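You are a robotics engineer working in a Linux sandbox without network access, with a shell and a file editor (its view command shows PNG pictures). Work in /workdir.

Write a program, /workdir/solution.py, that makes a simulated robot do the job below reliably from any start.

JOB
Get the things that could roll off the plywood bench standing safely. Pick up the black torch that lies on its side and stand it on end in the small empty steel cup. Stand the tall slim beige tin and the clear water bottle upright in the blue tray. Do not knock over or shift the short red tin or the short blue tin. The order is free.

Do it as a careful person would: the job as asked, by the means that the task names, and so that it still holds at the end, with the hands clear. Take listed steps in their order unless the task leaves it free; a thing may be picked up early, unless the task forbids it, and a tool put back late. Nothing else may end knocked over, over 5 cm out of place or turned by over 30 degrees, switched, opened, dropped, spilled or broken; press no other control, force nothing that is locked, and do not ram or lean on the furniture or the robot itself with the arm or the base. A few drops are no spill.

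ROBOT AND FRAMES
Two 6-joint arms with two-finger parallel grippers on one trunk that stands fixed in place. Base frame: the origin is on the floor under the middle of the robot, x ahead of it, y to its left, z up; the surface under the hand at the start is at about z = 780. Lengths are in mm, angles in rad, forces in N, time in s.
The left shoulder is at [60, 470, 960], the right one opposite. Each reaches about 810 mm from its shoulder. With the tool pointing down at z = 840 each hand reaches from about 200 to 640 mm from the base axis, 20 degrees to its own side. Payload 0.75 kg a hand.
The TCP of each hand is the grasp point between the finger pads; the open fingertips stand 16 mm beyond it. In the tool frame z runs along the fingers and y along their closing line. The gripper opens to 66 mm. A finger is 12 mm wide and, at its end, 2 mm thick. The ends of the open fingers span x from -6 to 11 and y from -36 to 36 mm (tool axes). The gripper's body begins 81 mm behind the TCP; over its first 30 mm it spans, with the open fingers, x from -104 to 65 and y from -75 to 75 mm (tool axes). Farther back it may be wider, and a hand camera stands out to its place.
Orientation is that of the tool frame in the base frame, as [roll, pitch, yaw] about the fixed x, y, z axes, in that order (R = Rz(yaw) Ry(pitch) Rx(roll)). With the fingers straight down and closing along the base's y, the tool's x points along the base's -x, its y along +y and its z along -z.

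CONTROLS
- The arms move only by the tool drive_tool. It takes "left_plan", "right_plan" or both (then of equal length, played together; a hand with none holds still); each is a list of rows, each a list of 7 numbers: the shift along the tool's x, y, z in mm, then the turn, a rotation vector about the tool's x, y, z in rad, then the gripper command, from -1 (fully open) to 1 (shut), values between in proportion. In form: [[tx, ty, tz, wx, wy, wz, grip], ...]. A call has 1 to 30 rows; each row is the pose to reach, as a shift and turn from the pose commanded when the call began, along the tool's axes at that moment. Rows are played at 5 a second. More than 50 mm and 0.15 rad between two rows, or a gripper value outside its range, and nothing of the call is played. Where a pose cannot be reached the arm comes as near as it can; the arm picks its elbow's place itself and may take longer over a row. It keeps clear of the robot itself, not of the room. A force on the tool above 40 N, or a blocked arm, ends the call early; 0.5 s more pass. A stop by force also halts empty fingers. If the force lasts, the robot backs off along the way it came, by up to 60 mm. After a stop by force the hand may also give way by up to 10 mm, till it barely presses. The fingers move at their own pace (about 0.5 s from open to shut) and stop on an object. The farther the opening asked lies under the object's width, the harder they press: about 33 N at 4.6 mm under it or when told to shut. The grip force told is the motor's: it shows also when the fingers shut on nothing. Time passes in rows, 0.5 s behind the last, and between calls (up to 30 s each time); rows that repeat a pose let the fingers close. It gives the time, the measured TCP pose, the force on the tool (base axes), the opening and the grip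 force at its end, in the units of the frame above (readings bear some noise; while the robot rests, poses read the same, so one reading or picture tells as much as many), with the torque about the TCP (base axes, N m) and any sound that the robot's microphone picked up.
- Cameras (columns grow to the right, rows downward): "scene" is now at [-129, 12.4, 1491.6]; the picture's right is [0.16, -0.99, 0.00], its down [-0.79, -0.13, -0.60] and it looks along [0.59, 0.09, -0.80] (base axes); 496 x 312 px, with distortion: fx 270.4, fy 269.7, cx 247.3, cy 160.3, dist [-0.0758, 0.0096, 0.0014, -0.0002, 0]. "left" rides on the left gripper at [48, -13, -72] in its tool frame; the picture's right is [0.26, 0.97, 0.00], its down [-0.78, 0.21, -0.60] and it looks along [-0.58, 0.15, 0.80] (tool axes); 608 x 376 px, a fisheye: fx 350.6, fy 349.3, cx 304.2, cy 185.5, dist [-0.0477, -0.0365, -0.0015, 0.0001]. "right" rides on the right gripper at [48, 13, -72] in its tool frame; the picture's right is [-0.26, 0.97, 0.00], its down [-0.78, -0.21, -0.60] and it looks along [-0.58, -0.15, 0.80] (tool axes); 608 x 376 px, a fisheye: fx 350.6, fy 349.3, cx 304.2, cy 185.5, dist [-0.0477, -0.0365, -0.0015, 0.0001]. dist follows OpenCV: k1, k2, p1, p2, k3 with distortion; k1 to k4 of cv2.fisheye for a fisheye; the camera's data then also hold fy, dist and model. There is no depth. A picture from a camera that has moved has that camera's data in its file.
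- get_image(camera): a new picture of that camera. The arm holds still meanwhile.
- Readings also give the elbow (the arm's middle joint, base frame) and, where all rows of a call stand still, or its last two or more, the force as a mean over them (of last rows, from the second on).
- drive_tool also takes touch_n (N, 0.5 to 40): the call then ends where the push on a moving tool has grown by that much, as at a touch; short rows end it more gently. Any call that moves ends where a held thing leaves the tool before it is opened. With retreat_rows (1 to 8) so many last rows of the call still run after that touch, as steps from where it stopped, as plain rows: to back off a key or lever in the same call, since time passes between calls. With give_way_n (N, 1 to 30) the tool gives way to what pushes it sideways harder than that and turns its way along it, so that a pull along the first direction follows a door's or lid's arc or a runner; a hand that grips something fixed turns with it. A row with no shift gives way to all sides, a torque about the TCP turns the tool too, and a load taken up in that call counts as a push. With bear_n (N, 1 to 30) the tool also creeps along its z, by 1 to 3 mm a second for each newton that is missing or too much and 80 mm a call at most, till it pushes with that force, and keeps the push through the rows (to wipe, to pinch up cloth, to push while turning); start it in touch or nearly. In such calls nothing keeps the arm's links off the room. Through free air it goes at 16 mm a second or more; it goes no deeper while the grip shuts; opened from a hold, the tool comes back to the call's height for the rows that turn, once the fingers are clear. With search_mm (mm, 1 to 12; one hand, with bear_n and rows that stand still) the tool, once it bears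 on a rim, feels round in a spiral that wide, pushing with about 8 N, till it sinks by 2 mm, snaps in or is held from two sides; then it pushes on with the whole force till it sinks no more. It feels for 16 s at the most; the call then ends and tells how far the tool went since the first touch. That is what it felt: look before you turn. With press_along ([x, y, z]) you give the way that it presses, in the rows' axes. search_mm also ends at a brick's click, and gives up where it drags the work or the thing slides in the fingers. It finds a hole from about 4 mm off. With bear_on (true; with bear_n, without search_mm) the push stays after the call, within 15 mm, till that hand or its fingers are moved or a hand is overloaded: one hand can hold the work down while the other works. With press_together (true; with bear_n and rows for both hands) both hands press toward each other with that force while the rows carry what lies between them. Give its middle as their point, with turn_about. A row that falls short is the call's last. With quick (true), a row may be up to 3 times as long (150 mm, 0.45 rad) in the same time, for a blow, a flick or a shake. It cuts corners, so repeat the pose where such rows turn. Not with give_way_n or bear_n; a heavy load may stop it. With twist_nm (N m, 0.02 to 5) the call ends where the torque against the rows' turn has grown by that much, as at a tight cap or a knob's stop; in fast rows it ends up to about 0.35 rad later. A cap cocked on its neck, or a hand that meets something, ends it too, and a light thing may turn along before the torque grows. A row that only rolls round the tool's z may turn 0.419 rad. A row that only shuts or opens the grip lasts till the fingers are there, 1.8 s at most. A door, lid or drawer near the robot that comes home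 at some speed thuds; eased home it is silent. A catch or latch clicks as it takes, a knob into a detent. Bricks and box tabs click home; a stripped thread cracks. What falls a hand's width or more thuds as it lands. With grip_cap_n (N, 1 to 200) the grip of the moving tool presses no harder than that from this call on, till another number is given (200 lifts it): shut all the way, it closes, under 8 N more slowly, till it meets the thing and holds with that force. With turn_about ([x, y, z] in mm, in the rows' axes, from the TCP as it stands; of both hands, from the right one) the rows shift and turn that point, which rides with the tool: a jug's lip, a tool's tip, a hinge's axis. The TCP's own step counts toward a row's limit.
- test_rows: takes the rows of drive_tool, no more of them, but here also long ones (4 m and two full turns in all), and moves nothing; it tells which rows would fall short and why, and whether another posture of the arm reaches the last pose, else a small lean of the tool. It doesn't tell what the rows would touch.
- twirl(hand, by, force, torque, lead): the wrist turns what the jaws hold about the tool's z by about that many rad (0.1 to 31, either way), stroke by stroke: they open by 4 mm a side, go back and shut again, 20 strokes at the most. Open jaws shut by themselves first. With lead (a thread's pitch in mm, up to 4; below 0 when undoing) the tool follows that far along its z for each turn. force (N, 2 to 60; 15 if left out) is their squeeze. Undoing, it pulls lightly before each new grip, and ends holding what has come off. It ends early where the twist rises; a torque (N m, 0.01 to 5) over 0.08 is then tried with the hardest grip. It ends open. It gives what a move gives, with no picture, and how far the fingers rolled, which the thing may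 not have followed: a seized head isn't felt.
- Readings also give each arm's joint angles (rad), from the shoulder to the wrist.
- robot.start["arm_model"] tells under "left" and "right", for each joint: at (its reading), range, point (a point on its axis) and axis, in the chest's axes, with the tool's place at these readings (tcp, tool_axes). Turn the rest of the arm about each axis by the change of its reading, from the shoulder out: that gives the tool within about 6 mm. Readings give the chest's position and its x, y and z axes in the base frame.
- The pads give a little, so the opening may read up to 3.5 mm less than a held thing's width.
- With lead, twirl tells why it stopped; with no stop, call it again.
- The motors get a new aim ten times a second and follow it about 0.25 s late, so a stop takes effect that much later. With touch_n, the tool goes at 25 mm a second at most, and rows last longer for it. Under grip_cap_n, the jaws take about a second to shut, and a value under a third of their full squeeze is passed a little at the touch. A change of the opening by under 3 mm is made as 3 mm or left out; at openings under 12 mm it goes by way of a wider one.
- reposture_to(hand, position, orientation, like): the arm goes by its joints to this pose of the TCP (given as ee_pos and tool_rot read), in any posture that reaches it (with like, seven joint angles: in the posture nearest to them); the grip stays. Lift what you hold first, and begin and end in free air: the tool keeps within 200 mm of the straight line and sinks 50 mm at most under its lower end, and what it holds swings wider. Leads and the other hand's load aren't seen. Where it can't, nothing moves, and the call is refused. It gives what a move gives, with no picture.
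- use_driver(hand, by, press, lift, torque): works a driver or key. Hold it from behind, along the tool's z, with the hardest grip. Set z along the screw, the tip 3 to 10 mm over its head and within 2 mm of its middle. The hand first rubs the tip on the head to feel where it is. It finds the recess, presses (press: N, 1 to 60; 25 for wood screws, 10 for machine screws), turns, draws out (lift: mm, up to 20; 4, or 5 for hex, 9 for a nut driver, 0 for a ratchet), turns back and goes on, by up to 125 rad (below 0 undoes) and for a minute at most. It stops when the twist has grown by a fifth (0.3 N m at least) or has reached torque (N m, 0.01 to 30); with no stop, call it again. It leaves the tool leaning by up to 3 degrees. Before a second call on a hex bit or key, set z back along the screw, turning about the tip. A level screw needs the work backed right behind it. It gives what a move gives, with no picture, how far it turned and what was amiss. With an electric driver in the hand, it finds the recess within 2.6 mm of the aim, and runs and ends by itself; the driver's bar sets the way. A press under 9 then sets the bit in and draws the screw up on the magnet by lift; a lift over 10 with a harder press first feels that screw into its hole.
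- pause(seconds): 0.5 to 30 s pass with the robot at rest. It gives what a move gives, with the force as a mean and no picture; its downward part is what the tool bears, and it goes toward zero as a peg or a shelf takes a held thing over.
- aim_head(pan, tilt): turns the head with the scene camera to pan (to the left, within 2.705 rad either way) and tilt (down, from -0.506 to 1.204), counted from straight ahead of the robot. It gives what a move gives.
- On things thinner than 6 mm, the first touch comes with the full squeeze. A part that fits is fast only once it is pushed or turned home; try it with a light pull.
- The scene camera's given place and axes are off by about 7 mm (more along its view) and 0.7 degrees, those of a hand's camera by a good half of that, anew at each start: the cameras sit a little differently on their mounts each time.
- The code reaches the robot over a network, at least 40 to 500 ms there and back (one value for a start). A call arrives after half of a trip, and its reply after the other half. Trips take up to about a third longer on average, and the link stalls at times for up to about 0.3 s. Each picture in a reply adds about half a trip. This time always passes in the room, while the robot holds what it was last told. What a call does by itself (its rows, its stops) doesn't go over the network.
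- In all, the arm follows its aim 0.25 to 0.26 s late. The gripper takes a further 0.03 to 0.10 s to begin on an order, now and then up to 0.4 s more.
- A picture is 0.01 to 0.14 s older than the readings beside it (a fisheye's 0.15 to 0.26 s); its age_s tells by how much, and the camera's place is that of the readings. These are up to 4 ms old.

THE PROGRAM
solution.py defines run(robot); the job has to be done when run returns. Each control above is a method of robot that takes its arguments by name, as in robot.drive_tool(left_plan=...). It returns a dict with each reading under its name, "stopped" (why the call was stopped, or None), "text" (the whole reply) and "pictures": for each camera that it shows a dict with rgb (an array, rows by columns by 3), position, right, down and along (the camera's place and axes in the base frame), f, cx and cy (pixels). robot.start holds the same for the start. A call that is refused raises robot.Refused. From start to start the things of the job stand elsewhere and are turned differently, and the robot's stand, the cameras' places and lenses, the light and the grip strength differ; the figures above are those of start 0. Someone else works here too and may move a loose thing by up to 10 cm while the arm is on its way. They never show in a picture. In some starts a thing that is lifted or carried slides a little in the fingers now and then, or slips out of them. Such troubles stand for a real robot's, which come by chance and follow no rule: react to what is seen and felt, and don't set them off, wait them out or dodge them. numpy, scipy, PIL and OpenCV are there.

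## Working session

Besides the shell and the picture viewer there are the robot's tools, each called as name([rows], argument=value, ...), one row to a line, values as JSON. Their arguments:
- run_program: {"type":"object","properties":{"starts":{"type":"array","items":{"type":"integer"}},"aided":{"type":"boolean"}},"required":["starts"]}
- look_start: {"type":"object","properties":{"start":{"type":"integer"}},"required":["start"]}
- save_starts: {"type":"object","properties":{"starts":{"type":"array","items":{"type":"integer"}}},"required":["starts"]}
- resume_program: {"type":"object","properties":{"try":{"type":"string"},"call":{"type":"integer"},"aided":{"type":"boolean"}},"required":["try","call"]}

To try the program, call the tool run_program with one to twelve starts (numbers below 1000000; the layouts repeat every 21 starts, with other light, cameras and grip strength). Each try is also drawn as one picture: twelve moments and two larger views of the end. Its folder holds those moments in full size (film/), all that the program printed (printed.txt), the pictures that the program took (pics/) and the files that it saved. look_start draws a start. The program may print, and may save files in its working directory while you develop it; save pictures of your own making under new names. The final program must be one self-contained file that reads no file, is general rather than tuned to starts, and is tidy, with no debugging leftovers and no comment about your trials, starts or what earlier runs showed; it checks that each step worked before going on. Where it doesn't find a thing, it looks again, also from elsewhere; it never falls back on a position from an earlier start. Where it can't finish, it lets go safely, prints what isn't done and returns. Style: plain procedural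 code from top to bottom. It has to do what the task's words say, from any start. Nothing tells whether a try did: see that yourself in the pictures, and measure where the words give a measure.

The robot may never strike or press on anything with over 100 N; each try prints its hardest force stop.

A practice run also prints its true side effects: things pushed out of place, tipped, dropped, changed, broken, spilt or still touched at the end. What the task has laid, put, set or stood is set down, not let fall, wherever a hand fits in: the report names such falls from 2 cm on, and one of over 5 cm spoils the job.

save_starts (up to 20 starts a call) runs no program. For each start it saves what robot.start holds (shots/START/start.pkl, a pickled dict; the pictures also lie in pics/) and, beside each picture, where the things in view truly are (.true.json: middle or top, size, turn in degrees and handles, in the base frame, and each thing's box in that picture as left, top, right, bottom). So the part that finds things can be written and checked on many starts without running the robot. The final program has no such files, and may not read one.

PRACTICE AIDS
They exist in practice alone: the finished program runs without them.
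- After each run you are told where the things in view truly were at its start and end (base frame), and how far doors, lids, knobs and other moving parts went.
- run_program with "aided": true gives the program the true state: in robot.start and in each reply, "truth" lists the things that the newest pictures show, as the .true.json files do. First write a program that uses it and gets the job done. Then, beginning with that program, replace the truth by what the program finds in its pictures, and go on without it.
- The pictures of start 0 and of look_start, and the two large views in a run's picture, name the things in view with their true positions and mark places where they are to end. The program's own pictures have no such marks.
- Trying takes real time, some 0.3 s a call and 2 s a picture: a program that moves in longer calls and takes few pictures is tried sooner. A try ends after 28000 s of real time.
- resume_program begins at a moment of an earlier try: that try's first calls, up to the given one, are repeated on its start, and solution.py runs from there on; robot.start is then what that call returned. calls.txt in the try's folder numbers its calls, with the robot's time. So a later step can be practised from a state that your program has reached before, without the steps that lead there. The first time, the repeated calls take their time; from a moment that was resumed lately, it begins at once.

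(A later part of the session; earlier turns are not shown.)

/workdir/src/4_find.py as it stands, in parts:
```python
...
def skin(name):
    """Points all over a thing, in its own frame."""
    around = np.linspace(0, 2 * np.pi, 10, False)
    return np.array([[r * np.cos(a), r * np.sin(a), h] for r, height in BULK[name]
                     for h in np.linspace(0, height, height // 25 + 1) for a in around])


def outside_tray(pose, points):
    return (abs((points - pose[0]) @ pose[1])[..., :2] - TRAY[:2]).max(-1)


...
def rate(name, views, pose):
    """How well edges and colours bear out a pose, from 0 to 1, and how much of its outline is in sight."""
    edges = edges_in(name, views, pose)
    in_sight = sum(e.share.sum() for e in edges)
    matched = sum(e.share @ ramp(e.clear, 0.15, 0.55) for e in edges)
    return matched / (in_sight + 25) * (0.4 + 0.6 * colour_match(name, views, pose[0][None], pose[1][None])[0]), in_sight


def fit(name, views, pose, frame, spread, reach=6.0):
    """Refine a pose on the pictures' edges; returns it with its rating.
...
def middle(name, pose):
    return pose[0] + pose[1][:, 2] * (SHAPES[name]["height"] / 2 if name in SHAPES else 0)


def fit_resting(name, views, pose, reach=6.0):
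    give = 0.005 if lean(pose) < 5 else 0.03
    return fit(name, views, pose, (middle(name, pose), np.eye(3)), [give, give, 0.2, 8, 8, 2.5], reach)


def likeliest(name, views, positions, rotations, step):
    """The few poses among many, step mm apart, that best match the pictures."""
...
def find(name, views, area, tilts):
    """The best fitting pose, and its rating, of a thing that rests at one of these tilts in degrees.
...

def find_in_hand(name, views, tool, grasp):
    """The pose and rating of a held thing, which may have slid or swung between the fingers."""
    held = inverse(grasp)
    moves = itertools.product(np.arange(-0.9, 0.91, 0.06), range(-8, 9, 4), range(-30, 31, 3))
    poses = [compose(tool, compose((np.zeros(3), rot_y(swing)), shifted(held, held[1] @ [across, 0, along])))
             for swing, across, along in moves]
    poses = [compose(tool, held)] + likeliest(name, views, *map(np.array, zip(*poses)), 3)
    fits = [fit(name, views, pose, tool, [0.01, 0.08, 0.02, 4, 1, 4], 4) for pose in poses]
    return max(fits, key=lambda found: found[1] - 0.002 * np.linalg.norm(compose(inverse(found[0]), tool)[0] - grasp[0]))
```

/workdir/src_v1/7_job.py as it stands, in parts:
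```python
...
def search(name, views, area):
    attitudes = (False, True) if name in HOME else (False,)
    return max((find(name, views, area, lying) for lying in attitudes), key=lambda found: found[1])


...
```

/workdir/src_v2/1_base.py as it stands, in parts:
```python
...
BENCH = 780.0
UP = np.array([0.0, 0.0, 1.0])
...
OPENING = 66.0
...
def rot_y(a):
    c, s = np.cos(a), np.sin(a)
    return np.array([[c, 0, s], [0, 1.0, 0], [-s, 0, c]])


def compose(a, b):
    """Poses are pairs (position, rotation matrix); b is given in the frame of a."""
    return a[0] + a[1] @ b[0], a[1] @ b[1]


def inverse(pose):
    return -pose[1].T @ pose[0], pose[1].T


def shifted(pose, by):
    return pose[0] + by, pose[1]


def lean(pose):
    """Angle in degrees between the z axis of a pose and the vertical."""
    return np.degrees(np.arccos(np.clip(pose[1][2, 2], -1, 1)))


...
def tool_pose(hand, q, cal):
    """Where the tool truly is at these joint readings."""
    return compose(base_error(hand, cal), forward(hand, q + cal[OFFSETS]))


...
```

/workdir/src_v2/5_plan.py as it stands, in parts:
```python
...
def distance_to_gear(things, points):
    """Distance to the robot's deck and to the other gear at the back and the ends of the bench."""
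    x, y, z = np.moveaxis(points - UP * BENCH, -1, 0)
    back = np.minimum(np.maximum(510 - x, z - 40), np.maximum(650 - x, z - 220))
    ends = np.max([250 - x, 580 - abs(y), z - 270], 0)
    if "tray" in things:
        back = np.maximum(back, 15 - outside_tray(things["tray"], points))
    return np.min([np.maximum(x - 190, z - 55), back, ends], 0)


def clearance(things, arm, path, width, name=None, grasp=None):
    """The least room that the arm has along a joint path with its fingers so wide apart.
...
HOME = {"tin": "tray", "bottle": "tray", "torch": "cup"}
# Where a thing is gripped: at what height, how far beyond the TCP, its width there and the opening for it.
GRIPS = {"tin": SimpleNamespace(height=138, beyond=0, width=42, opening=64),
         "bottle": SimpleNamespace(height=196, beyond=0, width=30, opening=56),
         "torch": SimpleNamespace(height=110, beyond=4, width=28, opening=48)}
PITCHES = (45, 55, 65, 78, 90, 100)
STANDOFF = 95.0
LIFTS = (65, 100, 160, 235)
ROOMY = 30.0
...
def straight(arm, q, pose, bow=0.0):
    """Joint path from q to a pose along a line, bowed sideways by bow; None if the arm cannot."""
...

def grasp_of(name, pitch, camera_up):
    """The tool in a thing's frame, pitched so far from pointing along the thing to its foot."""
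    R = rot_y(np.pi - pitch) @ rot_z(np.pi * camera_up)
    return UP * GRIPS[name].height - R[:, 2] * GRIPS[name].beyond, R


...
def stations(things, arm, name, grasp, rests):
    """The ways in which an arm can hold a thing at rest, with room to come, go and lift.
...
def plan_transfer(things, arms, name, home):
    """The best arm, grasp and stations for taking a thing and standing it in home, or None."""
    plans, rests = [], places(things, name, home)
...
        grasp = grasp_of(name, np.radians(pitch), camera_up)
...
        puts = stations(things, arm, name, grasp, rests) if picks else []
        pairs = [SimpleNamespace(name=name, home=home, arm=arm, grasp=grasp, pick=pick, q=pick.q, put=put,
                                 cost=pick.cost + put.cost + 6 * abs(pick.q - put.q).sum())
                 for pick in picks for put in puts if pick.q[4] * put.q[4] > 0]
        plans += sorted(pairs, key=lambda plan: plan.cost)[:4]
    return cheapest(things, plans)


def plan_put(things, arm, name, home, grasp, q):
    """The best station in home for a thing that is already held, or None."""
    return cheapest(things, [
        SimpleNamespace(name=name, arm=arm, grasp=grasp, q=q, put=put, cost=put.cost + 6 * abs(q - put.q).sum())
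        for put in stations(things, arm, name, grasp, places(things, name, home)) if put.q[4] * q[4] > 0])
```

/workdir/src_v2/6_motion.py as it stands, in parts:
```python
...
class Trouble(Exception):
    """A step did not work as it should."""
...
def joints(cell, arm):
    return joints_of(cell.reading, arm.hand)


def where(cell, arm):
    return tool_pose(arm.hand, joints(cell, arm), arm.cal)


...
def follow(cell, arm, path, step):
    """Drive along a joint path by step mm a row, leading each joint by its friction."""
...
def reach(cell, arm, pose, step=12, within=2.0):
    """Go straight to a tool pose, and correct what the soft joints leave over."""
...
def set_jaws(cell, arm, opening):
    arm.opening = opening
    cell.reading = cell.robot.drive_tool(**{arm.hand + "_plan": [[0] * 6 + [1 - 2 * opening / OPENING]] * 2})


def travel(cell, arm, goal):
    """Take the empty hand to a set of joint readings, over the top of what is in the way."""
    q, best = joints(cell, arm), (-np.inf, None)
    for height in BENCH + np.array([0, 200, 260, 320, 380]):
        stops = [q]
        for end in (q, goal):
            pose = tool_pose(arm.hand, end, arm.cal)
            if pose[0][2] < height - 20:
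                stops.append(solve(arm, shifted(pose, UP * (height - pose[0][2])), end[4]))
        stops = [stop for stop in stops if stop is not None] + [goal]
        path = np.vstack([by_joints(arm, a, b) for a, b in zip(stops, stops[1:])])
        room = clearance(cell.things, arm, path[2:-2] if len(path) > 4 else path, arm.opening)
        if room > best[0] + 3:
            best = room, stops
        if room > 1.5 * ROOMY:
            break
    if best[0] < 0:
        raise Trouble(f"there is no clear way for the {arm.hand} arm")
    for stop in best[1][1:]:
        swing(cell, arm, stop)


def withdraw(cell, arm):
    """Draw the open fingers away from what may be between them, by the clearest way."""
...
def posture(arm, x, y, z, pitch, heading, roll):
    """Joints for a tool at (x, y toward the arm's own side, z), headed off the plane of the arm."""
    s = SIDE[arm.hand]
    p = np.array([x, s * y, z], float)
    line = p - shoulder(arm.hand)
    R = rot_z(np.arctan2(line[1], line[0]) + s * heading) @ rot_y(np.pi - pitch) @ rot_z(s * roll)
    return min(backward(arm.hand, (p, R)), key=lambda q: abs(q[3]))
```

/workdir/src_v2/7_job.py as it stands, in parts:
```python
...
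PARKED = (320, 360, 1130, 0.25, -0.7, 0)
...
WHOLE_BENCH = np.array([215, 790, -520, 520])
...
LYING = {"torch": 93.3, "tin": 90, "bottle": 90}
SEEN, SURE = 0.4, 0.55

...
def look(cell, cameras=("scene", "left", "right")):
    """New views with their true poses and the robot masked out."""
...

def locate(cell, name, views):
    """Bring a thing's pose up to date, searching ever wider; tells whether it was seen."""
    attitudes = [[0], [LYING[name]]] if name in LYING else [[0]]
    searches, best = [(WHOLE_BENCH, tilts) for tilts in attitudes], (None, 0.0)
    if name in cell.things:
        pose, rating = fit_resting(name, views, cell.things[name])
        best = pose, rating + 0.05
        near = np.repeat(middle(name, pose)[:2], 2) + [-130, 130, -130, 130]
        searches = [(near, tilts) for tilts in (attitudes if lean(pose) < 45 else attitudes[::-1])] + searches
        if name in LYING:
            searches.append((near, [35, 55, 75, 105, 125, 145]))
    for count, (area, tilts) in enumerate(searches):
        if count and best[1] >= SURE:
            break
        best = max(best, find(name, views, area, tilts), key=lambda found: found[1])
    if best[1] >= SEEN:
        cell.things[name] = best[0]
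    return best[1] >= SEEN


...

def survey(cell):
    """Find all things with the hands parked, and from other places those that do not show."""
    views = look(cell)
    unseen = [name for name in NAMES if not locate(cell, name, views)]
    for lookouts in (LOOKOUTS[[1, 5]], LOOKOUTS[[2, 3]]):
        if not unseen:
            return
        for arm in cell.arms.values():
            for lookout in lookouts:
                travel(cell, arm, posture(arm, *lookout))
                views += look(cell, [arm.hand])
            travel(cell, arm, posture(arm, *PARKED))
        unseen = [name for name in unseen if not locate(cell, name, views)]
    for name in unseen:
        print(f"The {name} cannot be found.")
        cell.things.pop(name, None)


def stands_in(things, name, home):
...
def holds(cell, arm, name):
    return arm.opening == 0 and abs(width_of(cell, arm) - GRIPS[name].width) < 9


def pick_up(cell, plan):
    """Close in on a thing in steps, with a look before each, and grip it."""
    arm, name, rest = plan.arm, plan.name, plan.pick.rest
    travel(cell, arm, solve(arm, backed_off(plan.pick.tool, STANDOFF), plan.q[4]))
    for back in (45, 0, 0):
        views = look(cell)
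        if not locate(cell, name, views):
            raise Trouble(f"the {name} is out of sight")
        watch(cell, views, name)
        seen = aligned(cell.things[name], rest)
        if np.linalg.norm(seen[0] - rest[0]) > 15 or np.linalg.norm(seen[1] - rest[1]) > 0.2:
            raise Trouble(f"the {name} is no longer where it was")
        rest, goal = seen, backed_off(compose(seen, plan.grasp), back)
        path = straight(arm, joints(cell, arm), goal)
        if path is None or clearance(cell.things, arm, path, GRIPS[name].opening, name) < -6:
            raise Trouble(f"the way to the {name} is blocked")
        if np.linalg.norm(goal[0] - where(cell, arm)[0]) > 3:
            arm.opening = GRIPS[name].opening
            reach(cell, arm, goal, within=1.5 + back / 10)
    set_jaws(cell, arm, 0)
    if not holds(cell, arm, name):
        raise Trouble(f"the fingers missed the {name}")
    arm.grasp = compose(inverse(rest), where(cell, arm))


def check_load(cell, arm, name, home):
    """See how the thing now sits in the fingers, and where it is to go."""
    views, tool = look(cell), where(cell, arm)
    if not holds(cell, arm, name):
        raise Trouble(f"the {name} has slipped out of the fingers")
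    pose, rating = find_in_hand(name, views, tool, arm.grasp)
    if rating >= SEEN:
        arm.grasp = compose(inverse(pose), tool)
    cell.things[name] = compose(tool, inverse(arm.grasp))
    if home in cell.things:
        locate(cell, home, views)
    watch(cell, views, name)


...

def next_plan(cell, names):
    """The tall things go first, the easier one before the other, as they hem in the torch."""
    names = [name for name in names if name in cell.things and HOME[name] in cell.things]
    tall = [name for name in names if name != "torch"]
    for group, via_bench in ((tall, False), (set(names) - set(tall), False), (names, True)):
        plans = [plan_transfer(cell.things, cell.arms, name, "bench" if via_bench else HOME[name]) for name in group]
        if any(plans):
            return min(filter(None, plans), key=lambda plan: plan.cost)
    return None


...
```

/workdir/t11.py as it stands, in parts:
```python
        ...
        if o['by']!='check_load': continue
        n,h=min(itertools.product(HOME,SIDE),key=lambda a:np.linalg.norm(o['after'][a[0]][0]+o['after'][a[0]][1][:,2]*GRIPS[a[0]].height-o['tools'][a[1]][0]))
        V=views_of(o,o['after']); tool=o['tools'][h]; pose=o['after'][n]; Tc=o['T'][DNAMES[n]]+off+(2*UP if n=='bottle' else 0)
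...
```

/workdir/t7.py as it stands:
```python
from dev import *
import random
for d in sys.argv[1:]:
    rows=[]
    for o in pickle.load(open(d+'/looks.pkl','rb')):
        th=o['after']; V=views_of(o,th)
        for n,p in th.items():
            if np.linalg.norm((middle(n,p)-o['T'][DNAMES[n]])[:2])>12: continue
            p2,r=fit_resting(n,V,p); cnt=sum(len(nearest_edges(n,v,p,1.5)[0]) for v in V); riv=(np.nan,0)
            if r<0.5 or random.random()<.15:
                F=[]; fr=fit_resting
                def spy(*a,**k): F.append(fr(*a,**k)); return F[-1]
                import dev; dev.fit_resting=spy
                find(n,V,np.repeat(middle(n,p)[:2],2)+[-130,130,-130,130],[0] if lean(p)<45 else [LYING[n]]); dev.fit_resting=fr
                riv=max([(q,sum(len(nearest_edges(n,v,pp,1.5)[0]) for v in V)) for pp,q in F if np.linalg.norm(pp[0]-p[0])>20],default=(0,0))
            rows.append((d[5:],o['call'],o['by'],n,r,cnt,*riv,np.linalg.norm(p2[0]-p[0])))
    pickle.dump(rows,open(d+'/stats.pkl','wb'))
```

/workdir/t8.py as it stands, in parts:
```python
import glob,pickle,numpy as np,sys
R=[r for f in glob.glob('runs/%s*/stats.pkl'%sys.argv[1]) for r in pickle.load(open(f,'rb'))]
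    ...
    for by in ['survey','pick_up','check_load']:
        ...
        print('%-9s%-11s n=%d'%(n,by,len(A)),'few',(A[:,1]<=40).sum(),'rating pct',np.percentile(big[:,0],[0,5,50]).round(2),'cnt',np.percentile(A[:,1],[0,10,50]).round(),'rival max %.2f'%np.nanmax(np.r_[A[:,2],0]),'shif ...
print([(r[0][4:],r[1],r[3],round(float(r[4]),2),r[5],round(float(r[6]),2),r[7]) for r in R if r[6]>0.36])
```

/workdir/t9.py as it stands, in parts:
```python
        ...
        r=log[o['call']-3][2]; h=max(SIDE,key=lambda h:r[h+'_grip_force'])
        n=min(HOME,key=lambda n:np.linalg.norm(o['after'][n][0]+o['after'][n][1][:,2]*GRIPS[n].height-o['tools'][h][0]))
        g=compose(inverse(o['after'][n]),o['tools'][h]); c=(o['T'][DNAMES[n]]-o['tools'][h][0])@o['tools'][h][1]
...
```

```bash
cd /workdir; python3 - <<'E'
def rep(s,a,b):
    assert a in s,a
    return s.replace(a,b)
f=open('src/4_find.py').read()
a=f.index('def find_in_hand(')
f=f[:a]+'''def find_in_hand(name, views, tool, grasp):
    """The pose and rating of a held thing, which may have swung or slid between the fingers."""
    def best_fit(poses):
        fits = [fit(name, views, pose, tool, [0.01, 0.08, 0.02, 4, 1, 4], 4) for pose in poses]
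        return max(fits, key=lambda f: f[1] - 0.002 * np.linalg.norm(compose(inverse(f[0]), tool)[0] - grasp[0]))

    held = inverse(grasp)
    moves = itertools.product(np.arange(-1.2, 1.21, 0.06), range(-8, 9, 4), range(-16, 9, 4))
    poses = [compose(tool, compose((np.zeros(3), rot_y(swing)), shifted(held, held[1] @ [across, 0, along])))
             for swing, across, along in moves]
    pose = best_fit([compose(tool, held)] + likeliest(name, views, *map(np.array, zip(*poses)), 4))[0]
    return best_fit([shifted(pose, along * pose[1][:, 2]) for along in range(-24, 19, 6)])
'''
open('src/4_find.py','w').write(f)

p=open('src/5_plan.py').read()
p=rep(p,'''        back = np.maximum(back, 15 - outside_tray(things["tray"], points))
''','''        back = np.maximum(back, 15 - outside_tray(things["tray"], points))
    if "cup" in things:
        back = np.maximum(back, 65 - np.linalg.norm((points - things["cup"][0])[..., :2], axis=-1))
''')
p=rep(p,'''# Where a thing is gripped: at what height, how far beyond the TCP, its width there and the opening for it.
GRIPS = {"tin": SimpleNamespace(height=138, beyond=0, width=42, opening=64),
         "bottle": SimpleNamespace(height=196, beyond=0, width=30, opening=56),
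         "torch": SimpleNamespace(height=110, beyond=4, width=28, opening=48)}''','''# Where a thing is gripped: at which heights, how far beyond the TCP, its width there and the opening for it.
GRIPS = {"tin": SimpleNamespace(heights=(138, 116), beyond=0, width=42, opening=64),
         "bottle": SimpleNamespace(heights=(196,), beyond=0, width=30, opening=56),
         "torch": SimpleNamespace(heights=(100, 114), beyond=4, width=28, opening=48)}''')
p=rep(p,'LIFTS = (65, 100, 160, 235)','LIFTS = (65, 100, 130, 170, 235)')
p=rep(p,'def grasp_of(name, pitch, camera_up):','def grasp_of(name, height, pitch, camera_up):')
p=rep(p,'UP * GRIPS[name].height -','UP * height -')
p=rep(p,'''    for arm, pitch, camera_up in itertools.product(arms.values(), PITCHES, (True, False)):
        grasp = grasp_of(name, np.radians(pitch), camera_up)
        picks = stations(things, arm, name, grasp, [(things[name], abs(pitch - 58) + 40 * (not camera_up))])
''','''    heights = GRIPS[name].heights if lean(things[name]) > 20 else [max(GRIPS[name].heights)]
    for arm, height, pitch, camera_up in itertools.product(arms.values(), heights, PITCHES, (True, False)):
        grasp = grasp_of(name, height, np.radians(pitch), camera_up)
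        manner = abs(pitch - 58) + 40 * (not camera_up) + 1.5 * (height - min(heights))
        picks = stations(things, arm, name, grasp, [(things[name], manner)])
''')
open('src/5_plan.py','w').write(p)

m=open('src/6_motion.py').read()
m=rep(m,'if best[0] < 0:','if best[0] < min(0, clearance(cell.things, arm, [q], arm.opening)):')
open('src/6_motion.py','w').write(m)

j=open('src/7_job.py').read()
j=rep(j,'SEEN, SURE = 0.4, 0.55','PROPPED = [35, 55, 75, 105, 125, 145]\nSEEN, SURE = 0.36, 0.48')
a=j.index('def locate('); b=j.index('def survey(')
j=j[:a]+'''def search(cell, name, views, everywhere):
    """The best pose and rating for a thing, looking first where and as it was last seen."""
    attitudes = [[0], [LYING[name]]] if name in LYING else [[0]]
    searches, best = [(WHOLE_BENCH, tilts) for tilts in attitudes if everywhere], (None, 0.0)
    if name in cell.things:
        last = cell.things[name]
        near = np.repeat(middle(name, last)[:2], 2) + [-130, 130, -130, 130]
        searches[:0] = [(near, tilts) for tilts in (attitudes if lean(last) < 45 else attitudes[::-1])]
        searches += [(near, PROPPED)] * (everywhere and name in LYING)
        pose, rating = fit_resting(name, views, last)
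        best = pose, rating + 0.05
    for count, (area, tilts) in enumerate(searches):
        if count and best[1] >= SURE:
            break
        pose, rating = find(name, views, area, tilts)
        best = max(best, (pose, rating - 0.06 * (tilts is PROPPED)), key=lambda found: found[1])
    return best


def locate(cell, name, views, everywhere=True):
    """Bring a thing's pose up to date; tells whether it was seen."""
    pose, rating = search(cell, name, views, everywhere)
    if rating >= SEEN:
        cell.things[name] = pose
    return rating >= SEEN


def watch(cell, views, but):
    """Follow those other things that are plainly no longer where they were."""
    for name in [name for name in cell.things if name != but]:
        pose, before = fit_resting(name, views, cell.things[name])
        if before < SURE and rate(name, views, pose)[1] > 50:
            pose, rating = search(cell, name, views, False)
            if rating > max(before + 0.15, SEEN + 0.05):
                cell.things[name] = pose


'''+j[b:]
j=rep(j,'''        if not locate(cell, name, views):
            raise Trouble(f"the {name} is out of sight")
        watch(cell, views, name)
''','''        watch(cell, views, name)
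        if not locate(cell, name, views, everywhere=False):
            raise Trouble(f"the {name} is out of sight")
''')
a=j.index('def check_load('); b=j.index('def next_plan(')
j=j[:a]+'''def check_load(cell, arm, name):
    """See that the thing is still held, how it now sits in the fingers, and where the others are."""
    views, tool = look(cell), where(cell, arm)
    if not holds(cell, arm, name):
        raise Trouble(f"the {name} has slipped out of the fingers")
    pose, rating = find_in_hand(name, views, tool, arm.grasp)
    if rating >= SEEN:
        arm.grasp = compose(inverse(pose), tool)
    cell.things[name] = compose(tool, inverse(arm.grasp))
    watch(cell, views, name)


def carry(cell, arm, name, home):
    """Lift the held thing clear and take it over a free spot in home; returns its pose on that spot."""
    for _ in range(7):
        plan = plan_put(cell.things, arm, name, home, arm.grasp, joints(cell, arm))
        if plan is None:
            break
        up, across = plan.legs
        top = tool_pose(arm.hand, up[-1], arm.cal)
        high_enough = top[0][2] - where(cell, arm)[0][2] < 10
        if high_enough:
            follow(cell, arm, np.vstack([up[0], across[1:]]), 20)
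        else:
            reach(cell, arm, top, within=6)
        check_load(cell, arm, name)
        if high_enough:
            return plan.put.rest
    raise Trouble(f"there is no clear way to the {home} with the {name}")


def lower(cell, arm, goal):
    """Go down in short steps to a tool pose and past it, till the load is felt to rest; tells whether it does."""
    for height in (8, -2, -10, -18, -26):
        path = straight(arm, joints(cell, arm), shifted(goal, UP * height))
        if path is None:
            return False
        follow(cell, arm, path, 4)
        if where(cell, arm)[0][2] > goal[0][2] + height + 5.5:
            return True
    return False


def set_down(cell, arm, name, home, rest):
    """Bring the held thing down to the rim of home and then to the pose rest; tells whether it stands there."""
    for height in (82 if home == "cup" else 48, 22):
        goal = compose(rest, arm.grasp)
        path = straight(arm, joints(cell, arm), goal)
        if path is None or not stands_in({**cell.things, name: rest}, name, home):
            return False
        if clearance(cell.things, arm, path, GRIPS[name].width, name, arm.grasp) < -3:
            return False
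        reach(cell, arm, shifted(goal, UP * height), within=3)
        resting = height < 30 and lower(cell, arm, goal)
        check_load(cell, arm, name)
    pose = cell.things[name]
    return resting and stands_in(cell.things, name, home) and lean(pose) < 6 and pose[0][2] < rest[0][2] + 25


def stand(cell, arm, name, home):
    for _ in range(3):
        if set_down(cell, arm, name, home, carry(cell, arm, name, home)):
            return
    raise Trouble(f"the {name} could not be stood in the {home}")


def put_aside(cell, arm, name):
    """Stand the held thing on the bench or, failing that, lower it till it rests on something."""
    try:
        stand(cell, arm, name, "bench")
    except Trouble:
        if holds(cell, arm, name):
            foot, axes = compose(where(cell, arm), inverse(arm.grasp))
            lower(cell, arm, shifted(where(cell, arm), UP * (BENCH - (foot[2] + skin(name) @ axes[2]).min())))


def transfer(cell, plan):
    arm, name = plan.arm, plan.name
    try:
        pick_up(cell, plan)
        stand(cell, arm, name, plan.home)
    except (Trouble, cell.robot.Refused) as trouble:
        print(f"Starting over: {trouble}.")
        if holds(cell, arm, name):
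            put_aside(cell, arm, name)
    finally:
        set_jaws(cell, arm, GRIPS[name].opening)
    withdraw(cell, arm)
    travel(cell, arm, posture(arm, *PARKED))
    set_jaws(cell, arm, OPENING)


'''+j[b:]
open('src/7_job.py','w').write(j)
E
sed -i 's/GRIPS\[a\[0\]\].height/GRIPS[a[0]].heights[0]/' t11.py; sed -i 's/GRIPS\[n\].height/GRIPS[n].heights[0]/g' t9.py
sed -i 's/cnt=sum(len(nearest_edges(n,v,p,1.5)\[0\]) for v in V)/cnt=rate(n,V,p)[1]/; s/sum(len(nearest_edges(n,v,pp,1.5)\[0\]) for v in V)/rate(n,V,pp)[1]/; s/r<0.5 or random.random()<.15/r<0.42 or random.random()<.05/' t7.py
sed -i 's/if r\[6\]>0.36/if r[6]>r[4]-0.03/' t8.py
export OMP_NUM_THREADS=1; (python3 t11.py runs/007_start{2,11}; python3 t7.py runs/007_start{2,6}) > /tmp/a.txt 2>&1 & python3 t7.py runs/007_start{20,14,19,11} > /tmp/b.txt 2>&1; wait; cat /tmp/a.txt /tmp/b.txt; python3 t8.py 007
```

```text
start2 tin ax [-1  2  1  1  3  3] pert [15  2  0 25  3  3] ang [0.6 1.3] rat 0.53
start2 bottle ax [2 1 3] pert [2 1 3] ang [2.7 2.9] rat 0.47
start2 torch ax [  0   3  -2  15  -3 -13  -1  -2  -1] pert [ 2  3 -1 21 22 17 -1 -2 -1] ang [5.1 8.4] rat 0.44
start11 bottle ax [2 3 3] pert [2 3 3] ang [0.3 0.3] rat 0.67
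start11 tin ax [1 1 1] pert [1 1 1] ang [0.4 0.4] rat 0.62
start11 torch ax [-2 -2 -1 -2 -2] pert [-1 -2 -1 -2 -2] ang [1.1 3.9] rat 0.54
tray     survey      n=27 few 0 rating pct [0.49 0.49 0.58] cnt [146. 167. 179.] rival max 0.43 shift 0.7
tray     pick_up     n=59 few 0 rating pct [0.47 0.48 0.56] cnt [ 74.  85. 111.] rival max 0.41 shift 3.9
tray     check_load  n=72 few 0 rating pct [0.42 0.45 0.53] cnt [ 65.  87. 126.] rival max 0.39 shift 5.6
cup      survey      n=27 few 0 rating pct [0.44 0.46 0.83] cnt [210. 234. 267.] rival max 0.00 shift 1.9
cup      pick_up     n=59 few 0 rating pct [0.5  0.56 0.78] cnt [ 60.  90. 174.] rival max 0.27 shift 4.6
cup      check_load  n=71 few 0 rating pct [0.37 0.42 0.76] cnt [ 76. 103. 170.] rival max 0.40 shift 4.9
blue tin survey      n=27 few 0 rating pct [0.67 0.73 0.78] cnt [130. 153. 159.] rival max 0.00 shift 0.7
blue tin pick_up     n=59 few 9 rating pct [0.41 0.58 0.74] cnt [  0.  27. 110.] rival max 0.28 shift 3.3
blue tin check_load  n=72 few 8 rating pct [0.47 0.54 0.72] cnt [ 21.  39. 111.] rival max 0.24 shift 5.3
red tin  survey      n=27 few 0 rating pct [0.55 0.57 0.63] cnt [ 98. 102. 141.] rival max 0.00 shift 3.0
red tin  pick_up     n=59 few 7 rating pct [0.39 0.43 0.6 ] cnt [28. 30. 87.] rival max 0.24 shift 9.4
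red tin  check_load  n=72 few 8 rating pct [0.35 0.42 0.59] cnt [23. 31. 88.] rival max 0.29 shift 10.1
bottle   survey      n=27 few 0 rating pct [0.55 0.56 0.62] cnt [121. 154. 244.] rival max 0.00 shift 1.4
bottle   pick_up     n=59 few 3 rating pct [0.45 0.49 0.65] cnt [ 25.  70. 174.] rival max 0.19 shift 6.8
bottle   check_load  n=72 few 3 rating pct [0.25 0.47 0.64] cnt [  5.  68. 173.] rival max 0.22 shift 3.8
tin      survey      n=27 few 0 rating pct [0.6  0.6  0.67] cnt [123. 139. 217.] rival max 0.34 shift 1.1
tin      pick_up     n=59 few 0 rating pct [0.43 0.52 0.64] cnt [ 59. 113. 151.] rival max 0.31 shift 6.4
tin      check_load  n=72 few 1 rating pct [0.36 0.44 0.62] cnt [ 33.  75. 156.] rival max 0.43 shift 10.4
torch    survey      n=27 few 0 rating pct [0.48 0.49 0.59] cnt [ 51. 116. 164.] rival max 0.29 shift 4.4
torch    pick_up     n=59 few 0 rating pct [0.46 0.53 0.62] cnt [ 49.  88. 154.] rival max 0.41 shift 6.5
torch    check_load  n=72 few 0 rating pct [0.44 0.48 0.6 ] cnt [ 64.  82. 127.] rival max 0.40 shift 6.1
[('start14', 189, 'cup', 0.41, np.float32(152.03433), 0.39, np.float32(69.841415)), ('start2', 182, 'blue tin', 0.25, np.float32(20.758768), 0.28, np.float32(69.22101)), ('start6', 119, 'blue tin', 0.0, 0, 0.22, np.float32(15.299859)), ('start6', 172, 'bottle', 0.17, np.float32(23.253265), 0.16, np.float32(96.87552)), ('start6', 172, 'tin', 0.26, np.float32(32.5363), 0.29, np.float32(26.948616)), ('start20', 94, 'bottle', 0.14, np.float32(5.4082875), 0.18, np.float32(27.038164)), ('start20', 178, 'tin', 0.36, np.float32(108.91502), 0.41, np.float32(101.30848)), ('start20', 213, 'cup', 0.37, np.float32(75.67763), 0.4, np.float32(58.72132)), ('start11', 155, 'blue tin', 0.18, np.float32(9.528167), 0.18, np.float32(24.121439))]
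```

```bash
cd /workdir; ls; wc -l src/*.py
```

```text
ba.py
ba2.py
build.py
dev.py
devwrap.py
fing.py
fing2.py
fric.py
hand.py
kin.py
lib.py
mont.py
pics
prof.py
reg.py
replay.py
runs
shots
show.py
solution.py
src
src_v1
src_v2
start0
t1.py
t10.py
t11.py
t2.py
t3.py
t4.py
t5.py
t6.py
t7.py
t8.py
t9.py
tl.py
v
  121 src/1_base.py
   92 src/2_camera.py
  125 src/3_calib.py
  302 src/4_find.py
  231 src/5_plan.py
  116 src/6_motion.py
  291 src/7_job.py
 1278 total
```

```bash
cd /workdir; cat src/1_base.py src/2_camera.py src/3_calib.py
```

```text
"""Stand the torch in the steel cup, and the tall tin and the water bottle in the blue tray.

The arms are first calibrated against the scene camera by means of the marks on the bench.
Things are found by fitting their outlines to the pictures. Each one is then moved along a
path checked for clearance, with a look before every grasp and release, and the bench is
surveyed again until all three are seen standing in their places. Lengths are in mm.
"""
import itertools
from types import SimpleNamespace

import cv2
import numpy as np
from scipy.spatial.transform import Rotation

BENCH = 780.0
UP = np.array([0.0, 0.0, 1.0])
SIDE = {"left": 1, "right": -1}
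OPENING = 66.0


# ---------------------------------------------------------------- geometry

def unit(v):
    return v / (np.linalg.norm(v, axis=-1, keepdims=True) + 1e-9)


def turn(rotvec):
    return Rotation.from_rotvec(rotvec).as_matrix()


def rotvec_of(R):
    return Rotation.from_matrix(R).as_rotvec()


def rot_z(a):
    c, s = np.cos(a), np.sin(a)
    return np.array([[c, -s, 0], [s, c, 0], [0, 0, 1.0]])


def rot_y(a):
    c, s = np.cos(a), np.sin(a)
    return np.array([[c, 0, s], [0, 1.0, 0], [-s, 0, c]])


def compose(a, b):
    """Poses are pairs (position, rotation matrix); b is given in the frame of a."""
    return a[0] + a[1] @ b[0], a[1] @ b[1]


def inverse(pose):
    return -pose[1].T @ pose[0], pose[1].T


def shifted(pose, by):
    return pose[0] + by, pose[1]


def lean(pose):
    """Angle in degrees between the z axis of a pose and the vertical."""
    return np.degrees(np.arccos(np.clip(pose[1][2, 2], -1, 1)))


# ---------------------------------------------------------------- arm kinematics

UPPER_ARM = np.array([60.0, 0.0, 300.0])
FOREARM = 300.0
HAND = 200.0

# An arm's calibration: joint offsets, turn and shift of its base, turn and shift of its camera.
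OFFSETS, BASE_TURN, BASE_SHIFT = slice(0, 6), slice(6, 9), slice(9, 12)
CAMERA_TURN, CAMERA_SHIFT = slice(12, 15), slice(15, 18)
ARM_SPREAD = np.repeat([0.01, 0.05, 0.005, 9.0, 0.007, 5.0], 3)


def shoulder(hand):
    return np.array([60.0, 470.0 * SIDE[hand], 960.0])


def forward(hand, q):
    """Nominal tool pose for six joint angles."""
    s = SIDE[hand]
    R = rot_z(-s * q[0]) @ rot_y(q[1])
    elbow = shoulder(hand) + R @ UPPER_ARM
    R = R @ rot_y(q[2])
    wrist = elbow + R[:, 2] * FOREARM
    R = R @ rot_z(-s * q[3]) @ rot_y(q[4]) @ rot_z(-s * q[5])
    return wrist + R[:, 2] * HAND, R


def backward(hand, pose):
    """The two sets of joint angles (wrist bent either way) for a nominal pose, or none."""
    s = SIDE[hand]
    w = pose[0] - pose[1][:, 2] * HAND - shoulder(hand)
    upper, crook = np.linalg.norm(UPPER_ARM), np.arctan2(UPPER_ARM[0], UPPER_ARM[2])
    cosine = (w @ w - upper ** 2 - FOREARM ** 2) / (2 * upper * FOREARM)
    if abs(cosine) > 1:
        return []
    bend = np.arccos(cosine)
    heading = np.arctan2(w[1], w[0])
    pitch = np.arctan2(np.hypot(w[0], w[1]), w[2])
    pitch -= np.arctan2(FOREARM * np.sin(bend), upper + FOREARM * cosine)
    M = (rot_z(heading) @ rot_y(pitch + bend)).T @ pose[1]
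    return [np.array([-s * heading, pitch - crook, bend + crook,
                      -s * np.arctan2(g * M[1, 2], g * M[0, 2]),
                      g * np.arccos(np.clip(M[2, 2], -1, 1)),
                      -s * np.arctan2(g * M[2, 1], -g * M[2, 0])]) for g in (1, -1)]


def base_error(hand, cal):
    R = turn(cal[BASE_TURN])
    return shoulder(hand) - R @ shoulder(hand) + cal[BASE_SHIFT], R


def tool_pose(hand, q, cal):
    """Where the tool truly is at these joint readings."""
    return compose(base_error(hand, cal), forward(hand, q + cal[OFFSETS]))


def joints_of(reading, hand):
    return np.array(reading[hand + "_joint angles"], float)[[0, 1, 3, 4, 5, 6]]


# ---------------------------------------------------------------- cameras

# Outline of one open fingertip in the tool frame, and the corners of what a finger hides.
FINGERTIP = np.array([[12.2, 54.1, -15], [6.7, 34.45, 19.5], [-4.05, 34.4, 19.5], [-20.6, 39.1, -25]])
FINGER_HULL = np.vstack([FINGERTIP, [[-30, 41, -55], [0, 75, -70], [26, 62, -52], [19, 61, -38]]])


def given_pose(picture):
    u, _, vt = np.linalg.svd(np.array([picture[k] for k in ("right", "down", "along")], float).T)
    return np.array(picture["position"], float), u @ vt


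def make_view(picture, pose):
    """A picture with its lens data, gradients and colours measured against the plywood."""
    view = SimpleNamespace(pose=pose, fisheye=picture.get("model") == "fisheye", fields={}, things={},
                           focal=np.array([picture["f"], picture["fy"]]),
                           centre=np.array([picture["cx"], picture["cy"]]),
                           dist=np.array(picture["dist"], float))
    smooth = cv2.GaussianBlur(picture["rgb"].astype(np.float32), (0, 0), 0.9) + 6
    r, g, b = cv2.split(smooth)
    light, warm, tint = (r + g + b) / 3, np.log(r / b), np.log(g * g / (r * b))
    woody = (warm > 0.2) & (warm < 1.0) & (abs(tint - 0.1) < 0.25) & (light > 70)
    if woody.sum() < 500:
        woody = light > 0
    level = np.percentile(light[woody], 60)
    view.light = light = light / level
    warm, tint = warm - np.median(warm[woody]), tint - np.median(tint[woody])
    grey = ramp(warm, -0.18, -0.36) * ramp(warm, -1.15, -0.85) * ramp(tint, -0.45, -0.3)
    view.colour = {
        "wood": (abs(warm) < 0.28) & (abs(tint) < 0.14) & (light > 0.45),
        "grey": grey * ramp(light, 0.25, 0.45),
        "dark": ramp(light, 0.85, 0.65) * ramp(warm, -0.05, -0.25) * ramp(warm, -1.15, -0.85),
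        "white": ramp(warm, -0.18, -0.36) * ramp(light, 0.7, 0.95),
        "blue": ramp(warm, -0.75, -1.0),
    }
    channels = np.dstack([light, (r - b) / level, (2 * g - r - b) / level]).astype(np.float32)
    gx, gy = (cv2.Sobel(channels, cv2.CV_32F, *d, scale=0.125) for d in ((1, 0), (0, 1)))
    view.tensor = np.dstack([(gx * gx).sum(2), (gx * gy).sum(2), (gy * gy).sum(2)])
    view.free = np.zeros(light.shape, np.uint8)
    view.free[3:-3, 3:-3] = 1
    return view


def ramp(x, zero, one):
    return np.clip((x - zero) / (one - zero), 0, 1)


def to_pixels(view, local):
    """Pixels of points given in the camera's own frame."""
    x, y, z, d = local[..., 0], local[..., 1], local[..., 2], view.dist.tolist()
    if view.fisheye:
        r = np.sqrt(x * x + y * y) + 1e-6
        angle = np.minimum(np.arctan2(r, z), 1.3)
        a2 = angle * angle
        scale = angle * (1 + a2 * (d[0] + a2 * (d[1] + a2 * (d[2] + a2 * d[3])))) / r
        u, v = x * scale, y * scale
    else:
        x, y = x / np.maximum(z, 1), y / np.maximum(z, 1)
        r2 = np.minimum(x * x + y * y, 3)
        k = 1 + r2 * (d[0] + r2 * (d[1] + r2 * d[4]))
        u = x * k + 2 * d[2] * x * y + d[3] * (r2 + 2 * x * x)
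        v = y * k + d[2] * (r2 + 2 * y * y) + 2 * d[3] * x * y
    return (np.stack([u, v], -1) * view.focal + view.centre).astype(np.float32)


def project(view, points, pose=None):
    position, R = pose or view.pose
    return to_pixels(view, (points - position) @ R)


def sample(image, pixels, mode=cv2.INTER_LINEAR):
    """Values of an image at a two-dimensional array of pixels; zero outside it."""
    return cv2.remap(image, np.ascontiguousarray(pixels, np.float32), None, mode)


def hide_fingers(view, mount, width):
    for s in (1, -1):
        corners = (FINGER_HULL - [0, (OPENING - width) / 2, 0]) * [1, s, 1]
        rim = np.linspace(corners, np.roll(corners, -1, 0), 6, axis=1).reshape(-1, 3)
        polygon = [project(view, rim, mount).astype(np.int32)]
        cv2.fillPoly(view.free, polygon, 0)
        cv2.polylines(view.free, polygon, True, 0, 9)


def hide_balls(view, centres, radii):
    local = (centres - view.pose[0]) @ view.pose[1]
    sizes = view.focal[0] * radii / np.maximum(local[:, 2], 1)
    for (u, v), size, depth in zip(to_pixels(view, local), sizes, local[:, 2]):
        if depth > 60:
            cv2.circle(view.free, (int(u), int(v)), int(size + 2), 0, -1)


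# ---------------------------------------------------------------- calibration

SCENE_SPREAD = np.repeat([0.012, 7.0], 3)


def nudged(pose, rotvec, shift):
    return pose[0] + shift, turn(rotvec) @ pose[1]


def camera_mount(nominal, cal):
    """The camera in the tool frame. It turns about the fingertips, which fix its shift."""
    R, tips = turn(cal[CAMERA_TURN]), UP * FINGERTIP[1, 2]
    return tips + R @ (nominal[0] + cal[CAMERA_SHIFT] - tips), R @ nominal[1]


def mount_from_fingertips(views, nominal):
    """Shift of a hand's camera on its mount, from where its pictures show the open fingertips."""
    image = np.mean([np.log(v.light + 0.06) for v in views], 0).astype(np.float32)
    gradient = np.dstack([cv2.Sobel(image, cv2.CV_32F, *d) for d in ((1, 0), (0, 1))])
    edge = np.linspace(FINGERTIP[:-1], FINGERTIP[1:], 12, axis=1)[:, 1:-1]
    along = np.repeat(unit(np.diff(FINGERTIP, axis=0)), 10, 0)
    mirror = np.repeat([[1, 1, 1], [1, -1, 1]], 30, 0)
    points, along = np.tile(edge.reshape(-1, 3), (2, 1)) * mirror, np.tile(along, (2, 1)) * mirror
    d = unit(project(views[0], points + along, nominal) - project(views[0], points, nominal))
    outward = np.c_[-d[:, 1], d[:, 0]] * mirror[:, 1:2]
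    shift = np.zeros(3)
    for step, count in ((1.0, 18), (0.4, 5), (0.1, 5)):
        steps = np.arange(-count, count + 1) * step
        shifts = shift + np.array(list(itertools.product(steps, repeat=3)))
        shifts = shifts[np.linalg.norm(shifts - shift, axis=1) <= count * step]
        field = cv2.GaussianBlur(gradient, (0, 0), max(0.5, 2 * step))
        contrast = (sample(field, project(views[0], points - shifts[:, None], nominal)) * outward).sum(2)
        shift = shifts[np.tanh(contrast).mean(1).argmax()]
    return shift


def bench_map(view, pose, cell):
    """The marks on the plywood as seen from above, where they can be seen, and the map's grid."""
    x, y = np.meshgrid(np.arange(200, 800, cell), np.arange(-640, 640, cell), indexing="ij")
    grid = np.dstack([x, y, np.full_like(x, BENCH)])
    pixels, sight = project(view, grid, pose), unit(grid - pose[0])
    bare = cv2.erode(view.colour["wood"].astype(np.uint8), np.ones((5, 5), np.uint8)) * view.free
    mask = sample(bare, pixels, cv2.INTER_NEAREST) * (sight @ pose[1][:, 2] > 0.5) * (sight[..., 2] < -0.4)
    mask = mask.astype(np.float32)
    image = sample(np.log(view.light).astype(np.float32), pixels) * mask
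    fine, broad = (cv2.GaussianBlur(image, (0, 0), s / cell) / (cv2.GaussianBlur(mask, (0, 0), s / cell) + 1e-4)
                   for s in (2.5 if view.fisheye else 1.2, 9.0))
    return np.clip(fine - broad, -0.12, 0.06) * mask, mask, grid


def match_patches(seen, reference, half, reach):
    """Pairs of bench points at which two maps show the same marks."""
    (a, mask_a, grid), (b, mask_b, _) = seen, reference
    cell, margin = grid[1, 0, 0] - grid[0, 0, 0], half + reach
    b, mask_b = np.pad(b, reach), np.pad(mask_b, reach)
    offsets, pairs = np.arange(-half, half + 1), []
    for i, j in itertools.product(*(range(half, n - half, half * 2 // 3) for n in a.shape)):
        patch = np.s_[i - half:i + half + 1, j - half:j + half + 1]
        window = np.s_[i - half:i + margin + reach + 1, j - half:j + margin + reach + 1]
        if mask_a[patch].mean() < 0.7 or mask_b[window].mean() < 0.4:
            continue
        score = cv2.matchTemplate(b[window], a[patch], cv2.TM_CCOEFF_NORMED)
        y, x = np.unravel_index(score.argmax(), score.shape)
        if score[y, x] < 0.55 or min(x, y) == 0 or max(x, y) == 2 * reach:
            continue
        n = score[y - 1:y + 2, x - 1:x + 2]
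        cross = (n[0, 2] + n[2, 0] - n[2, 2] - n[0, 0]) / 4
        curvature = np.array([[2 * n[1, 1] - n[2, 1] - n[0, 1], cross], [cross, 2 * n[1, 1] - n[1, 2] - n[1, 0]]])
        if np.linalg.eigvalsh(curvature)[0] < 0.004 * cell ** 2:
            continue
        peak = np.linalg.solve(curvature, [n[2, 1] - n[0, 1], n[1, 2] - n[1, 0]]) / 2 + [y - reach, x - reach]
        energy = a[patch] ** 2 / (a[patch] ** 2).sum()
        point = grid[i, j] + cell * np.array([energy.sum(1) @ offsets, energy.sum(0) @ offsets, 0])
        pairs.append([point, point + cell * np.r_[peak, 0]])
    return np.array(pairs).reshape(-1, 2, 3)


def on_bench(pose, rays):
    rays = rays @ pose[1].T
    return pose[0][:2] + rays[:, :2] * ((BENCH - pose[0][2]) / rays[:, 2:])


def solve_calibration(scene, shots, mounts):
    """Fit the errors of the scene camera and both arms so that all pictures agree on the bench.

    shots are (hand, joint readings, view). Returns the scene camera's pose, each arm's
    calibration, and for each arm how many of its pictures came to agree with the scene picture.
    """
    part = {"left": slice(6, 24), "right": slice(24, 42)}
    prior, spread = np.zeros(42), np.r_[SCENE_SPREAD, ARM_SPREAD, ARM_SPREAD]
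    for hand in SIDE:
        views = [view for h, _, view in shots if h == hand]
        prior[part[hand]][CAMERA_SHIFT] = mount_from_fingertips(views, mounts[hand])
        spread[part[hand]][CAMERA_SHIFT] = 0.2
        for view in views:
            hide_fingers(view, camera_mount(mounts[hand], prior[part[hand]]), OPENING)

    def poses(x):
        return nudged(scene.pose, x[:3], x[3:6]), [
            compose(tool_pose(h, q, x[part[h]]), camera_mount(mounts[h], x[part[h]])) for h, q, _ in shots]

    def misses(x):
        above, cameras = poses(x)
        gaps = [on_bench(c, own) - on_bench(above, other) for c, (own, other) in zip(cameras, rays)]
        return np.vstack(gaps) * (scene.pose[0][2] - BENCH) / (above[0][2] - BENCH)

    x = prior.copy()
    for cell, half, reach, scales in ((3.0, 14, 24, (40, 25, 15, 10, 6, 4, 3)), (3.0, 12, 6, (6, 4, 2, 2)),
                                      (1.5, 18, 4, (2, 1, 1)), (1.5, 18, 3, (1, 0.7, 0.7))):
        above, cameras = poses(x)
        reference, rays = bench_map(scene, above, cell), []
        for (_, _, view), camera in zip(shots, cameras):
            pairs = match_patches(bench_map(view, camera, cell), reference, half, reach)
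            rays.append(((pairs[:, 0] - camera[0]) @ camera[1], (pairs[:, 1] - above[0]) @ above[1]))
        for scale in scales:
            miss = misses(x)
            weight = 0.5 / (scale + (miss ** 2).sum(1, keepdims=True) / scale)
            J = np.array([((misses(x + step * 1e-3) - miss) * weight).ravel() * 1e3 for step in np.diag(spread)])
            x -= spread * np.linalg.solve(J @ J.T + np.eye(42), J @ (miss * weight).ravel() + (x - prior) / spread)
    close = np.split(np.linalg.norm(misses(x), axis=1) < 1.5, np.cumsum([len(r[0]) for r in rays])[:-1])
    agreeing = {hand: sum(h == hand and c.sum() > max(25, 0.4 * len(c)) for (h, _, _), c in zip(shots, close))
                for hand in SIDE}
    return poses(x)[0], {hand: x[part[hand]] for hand in SIDE}, agreeing
```

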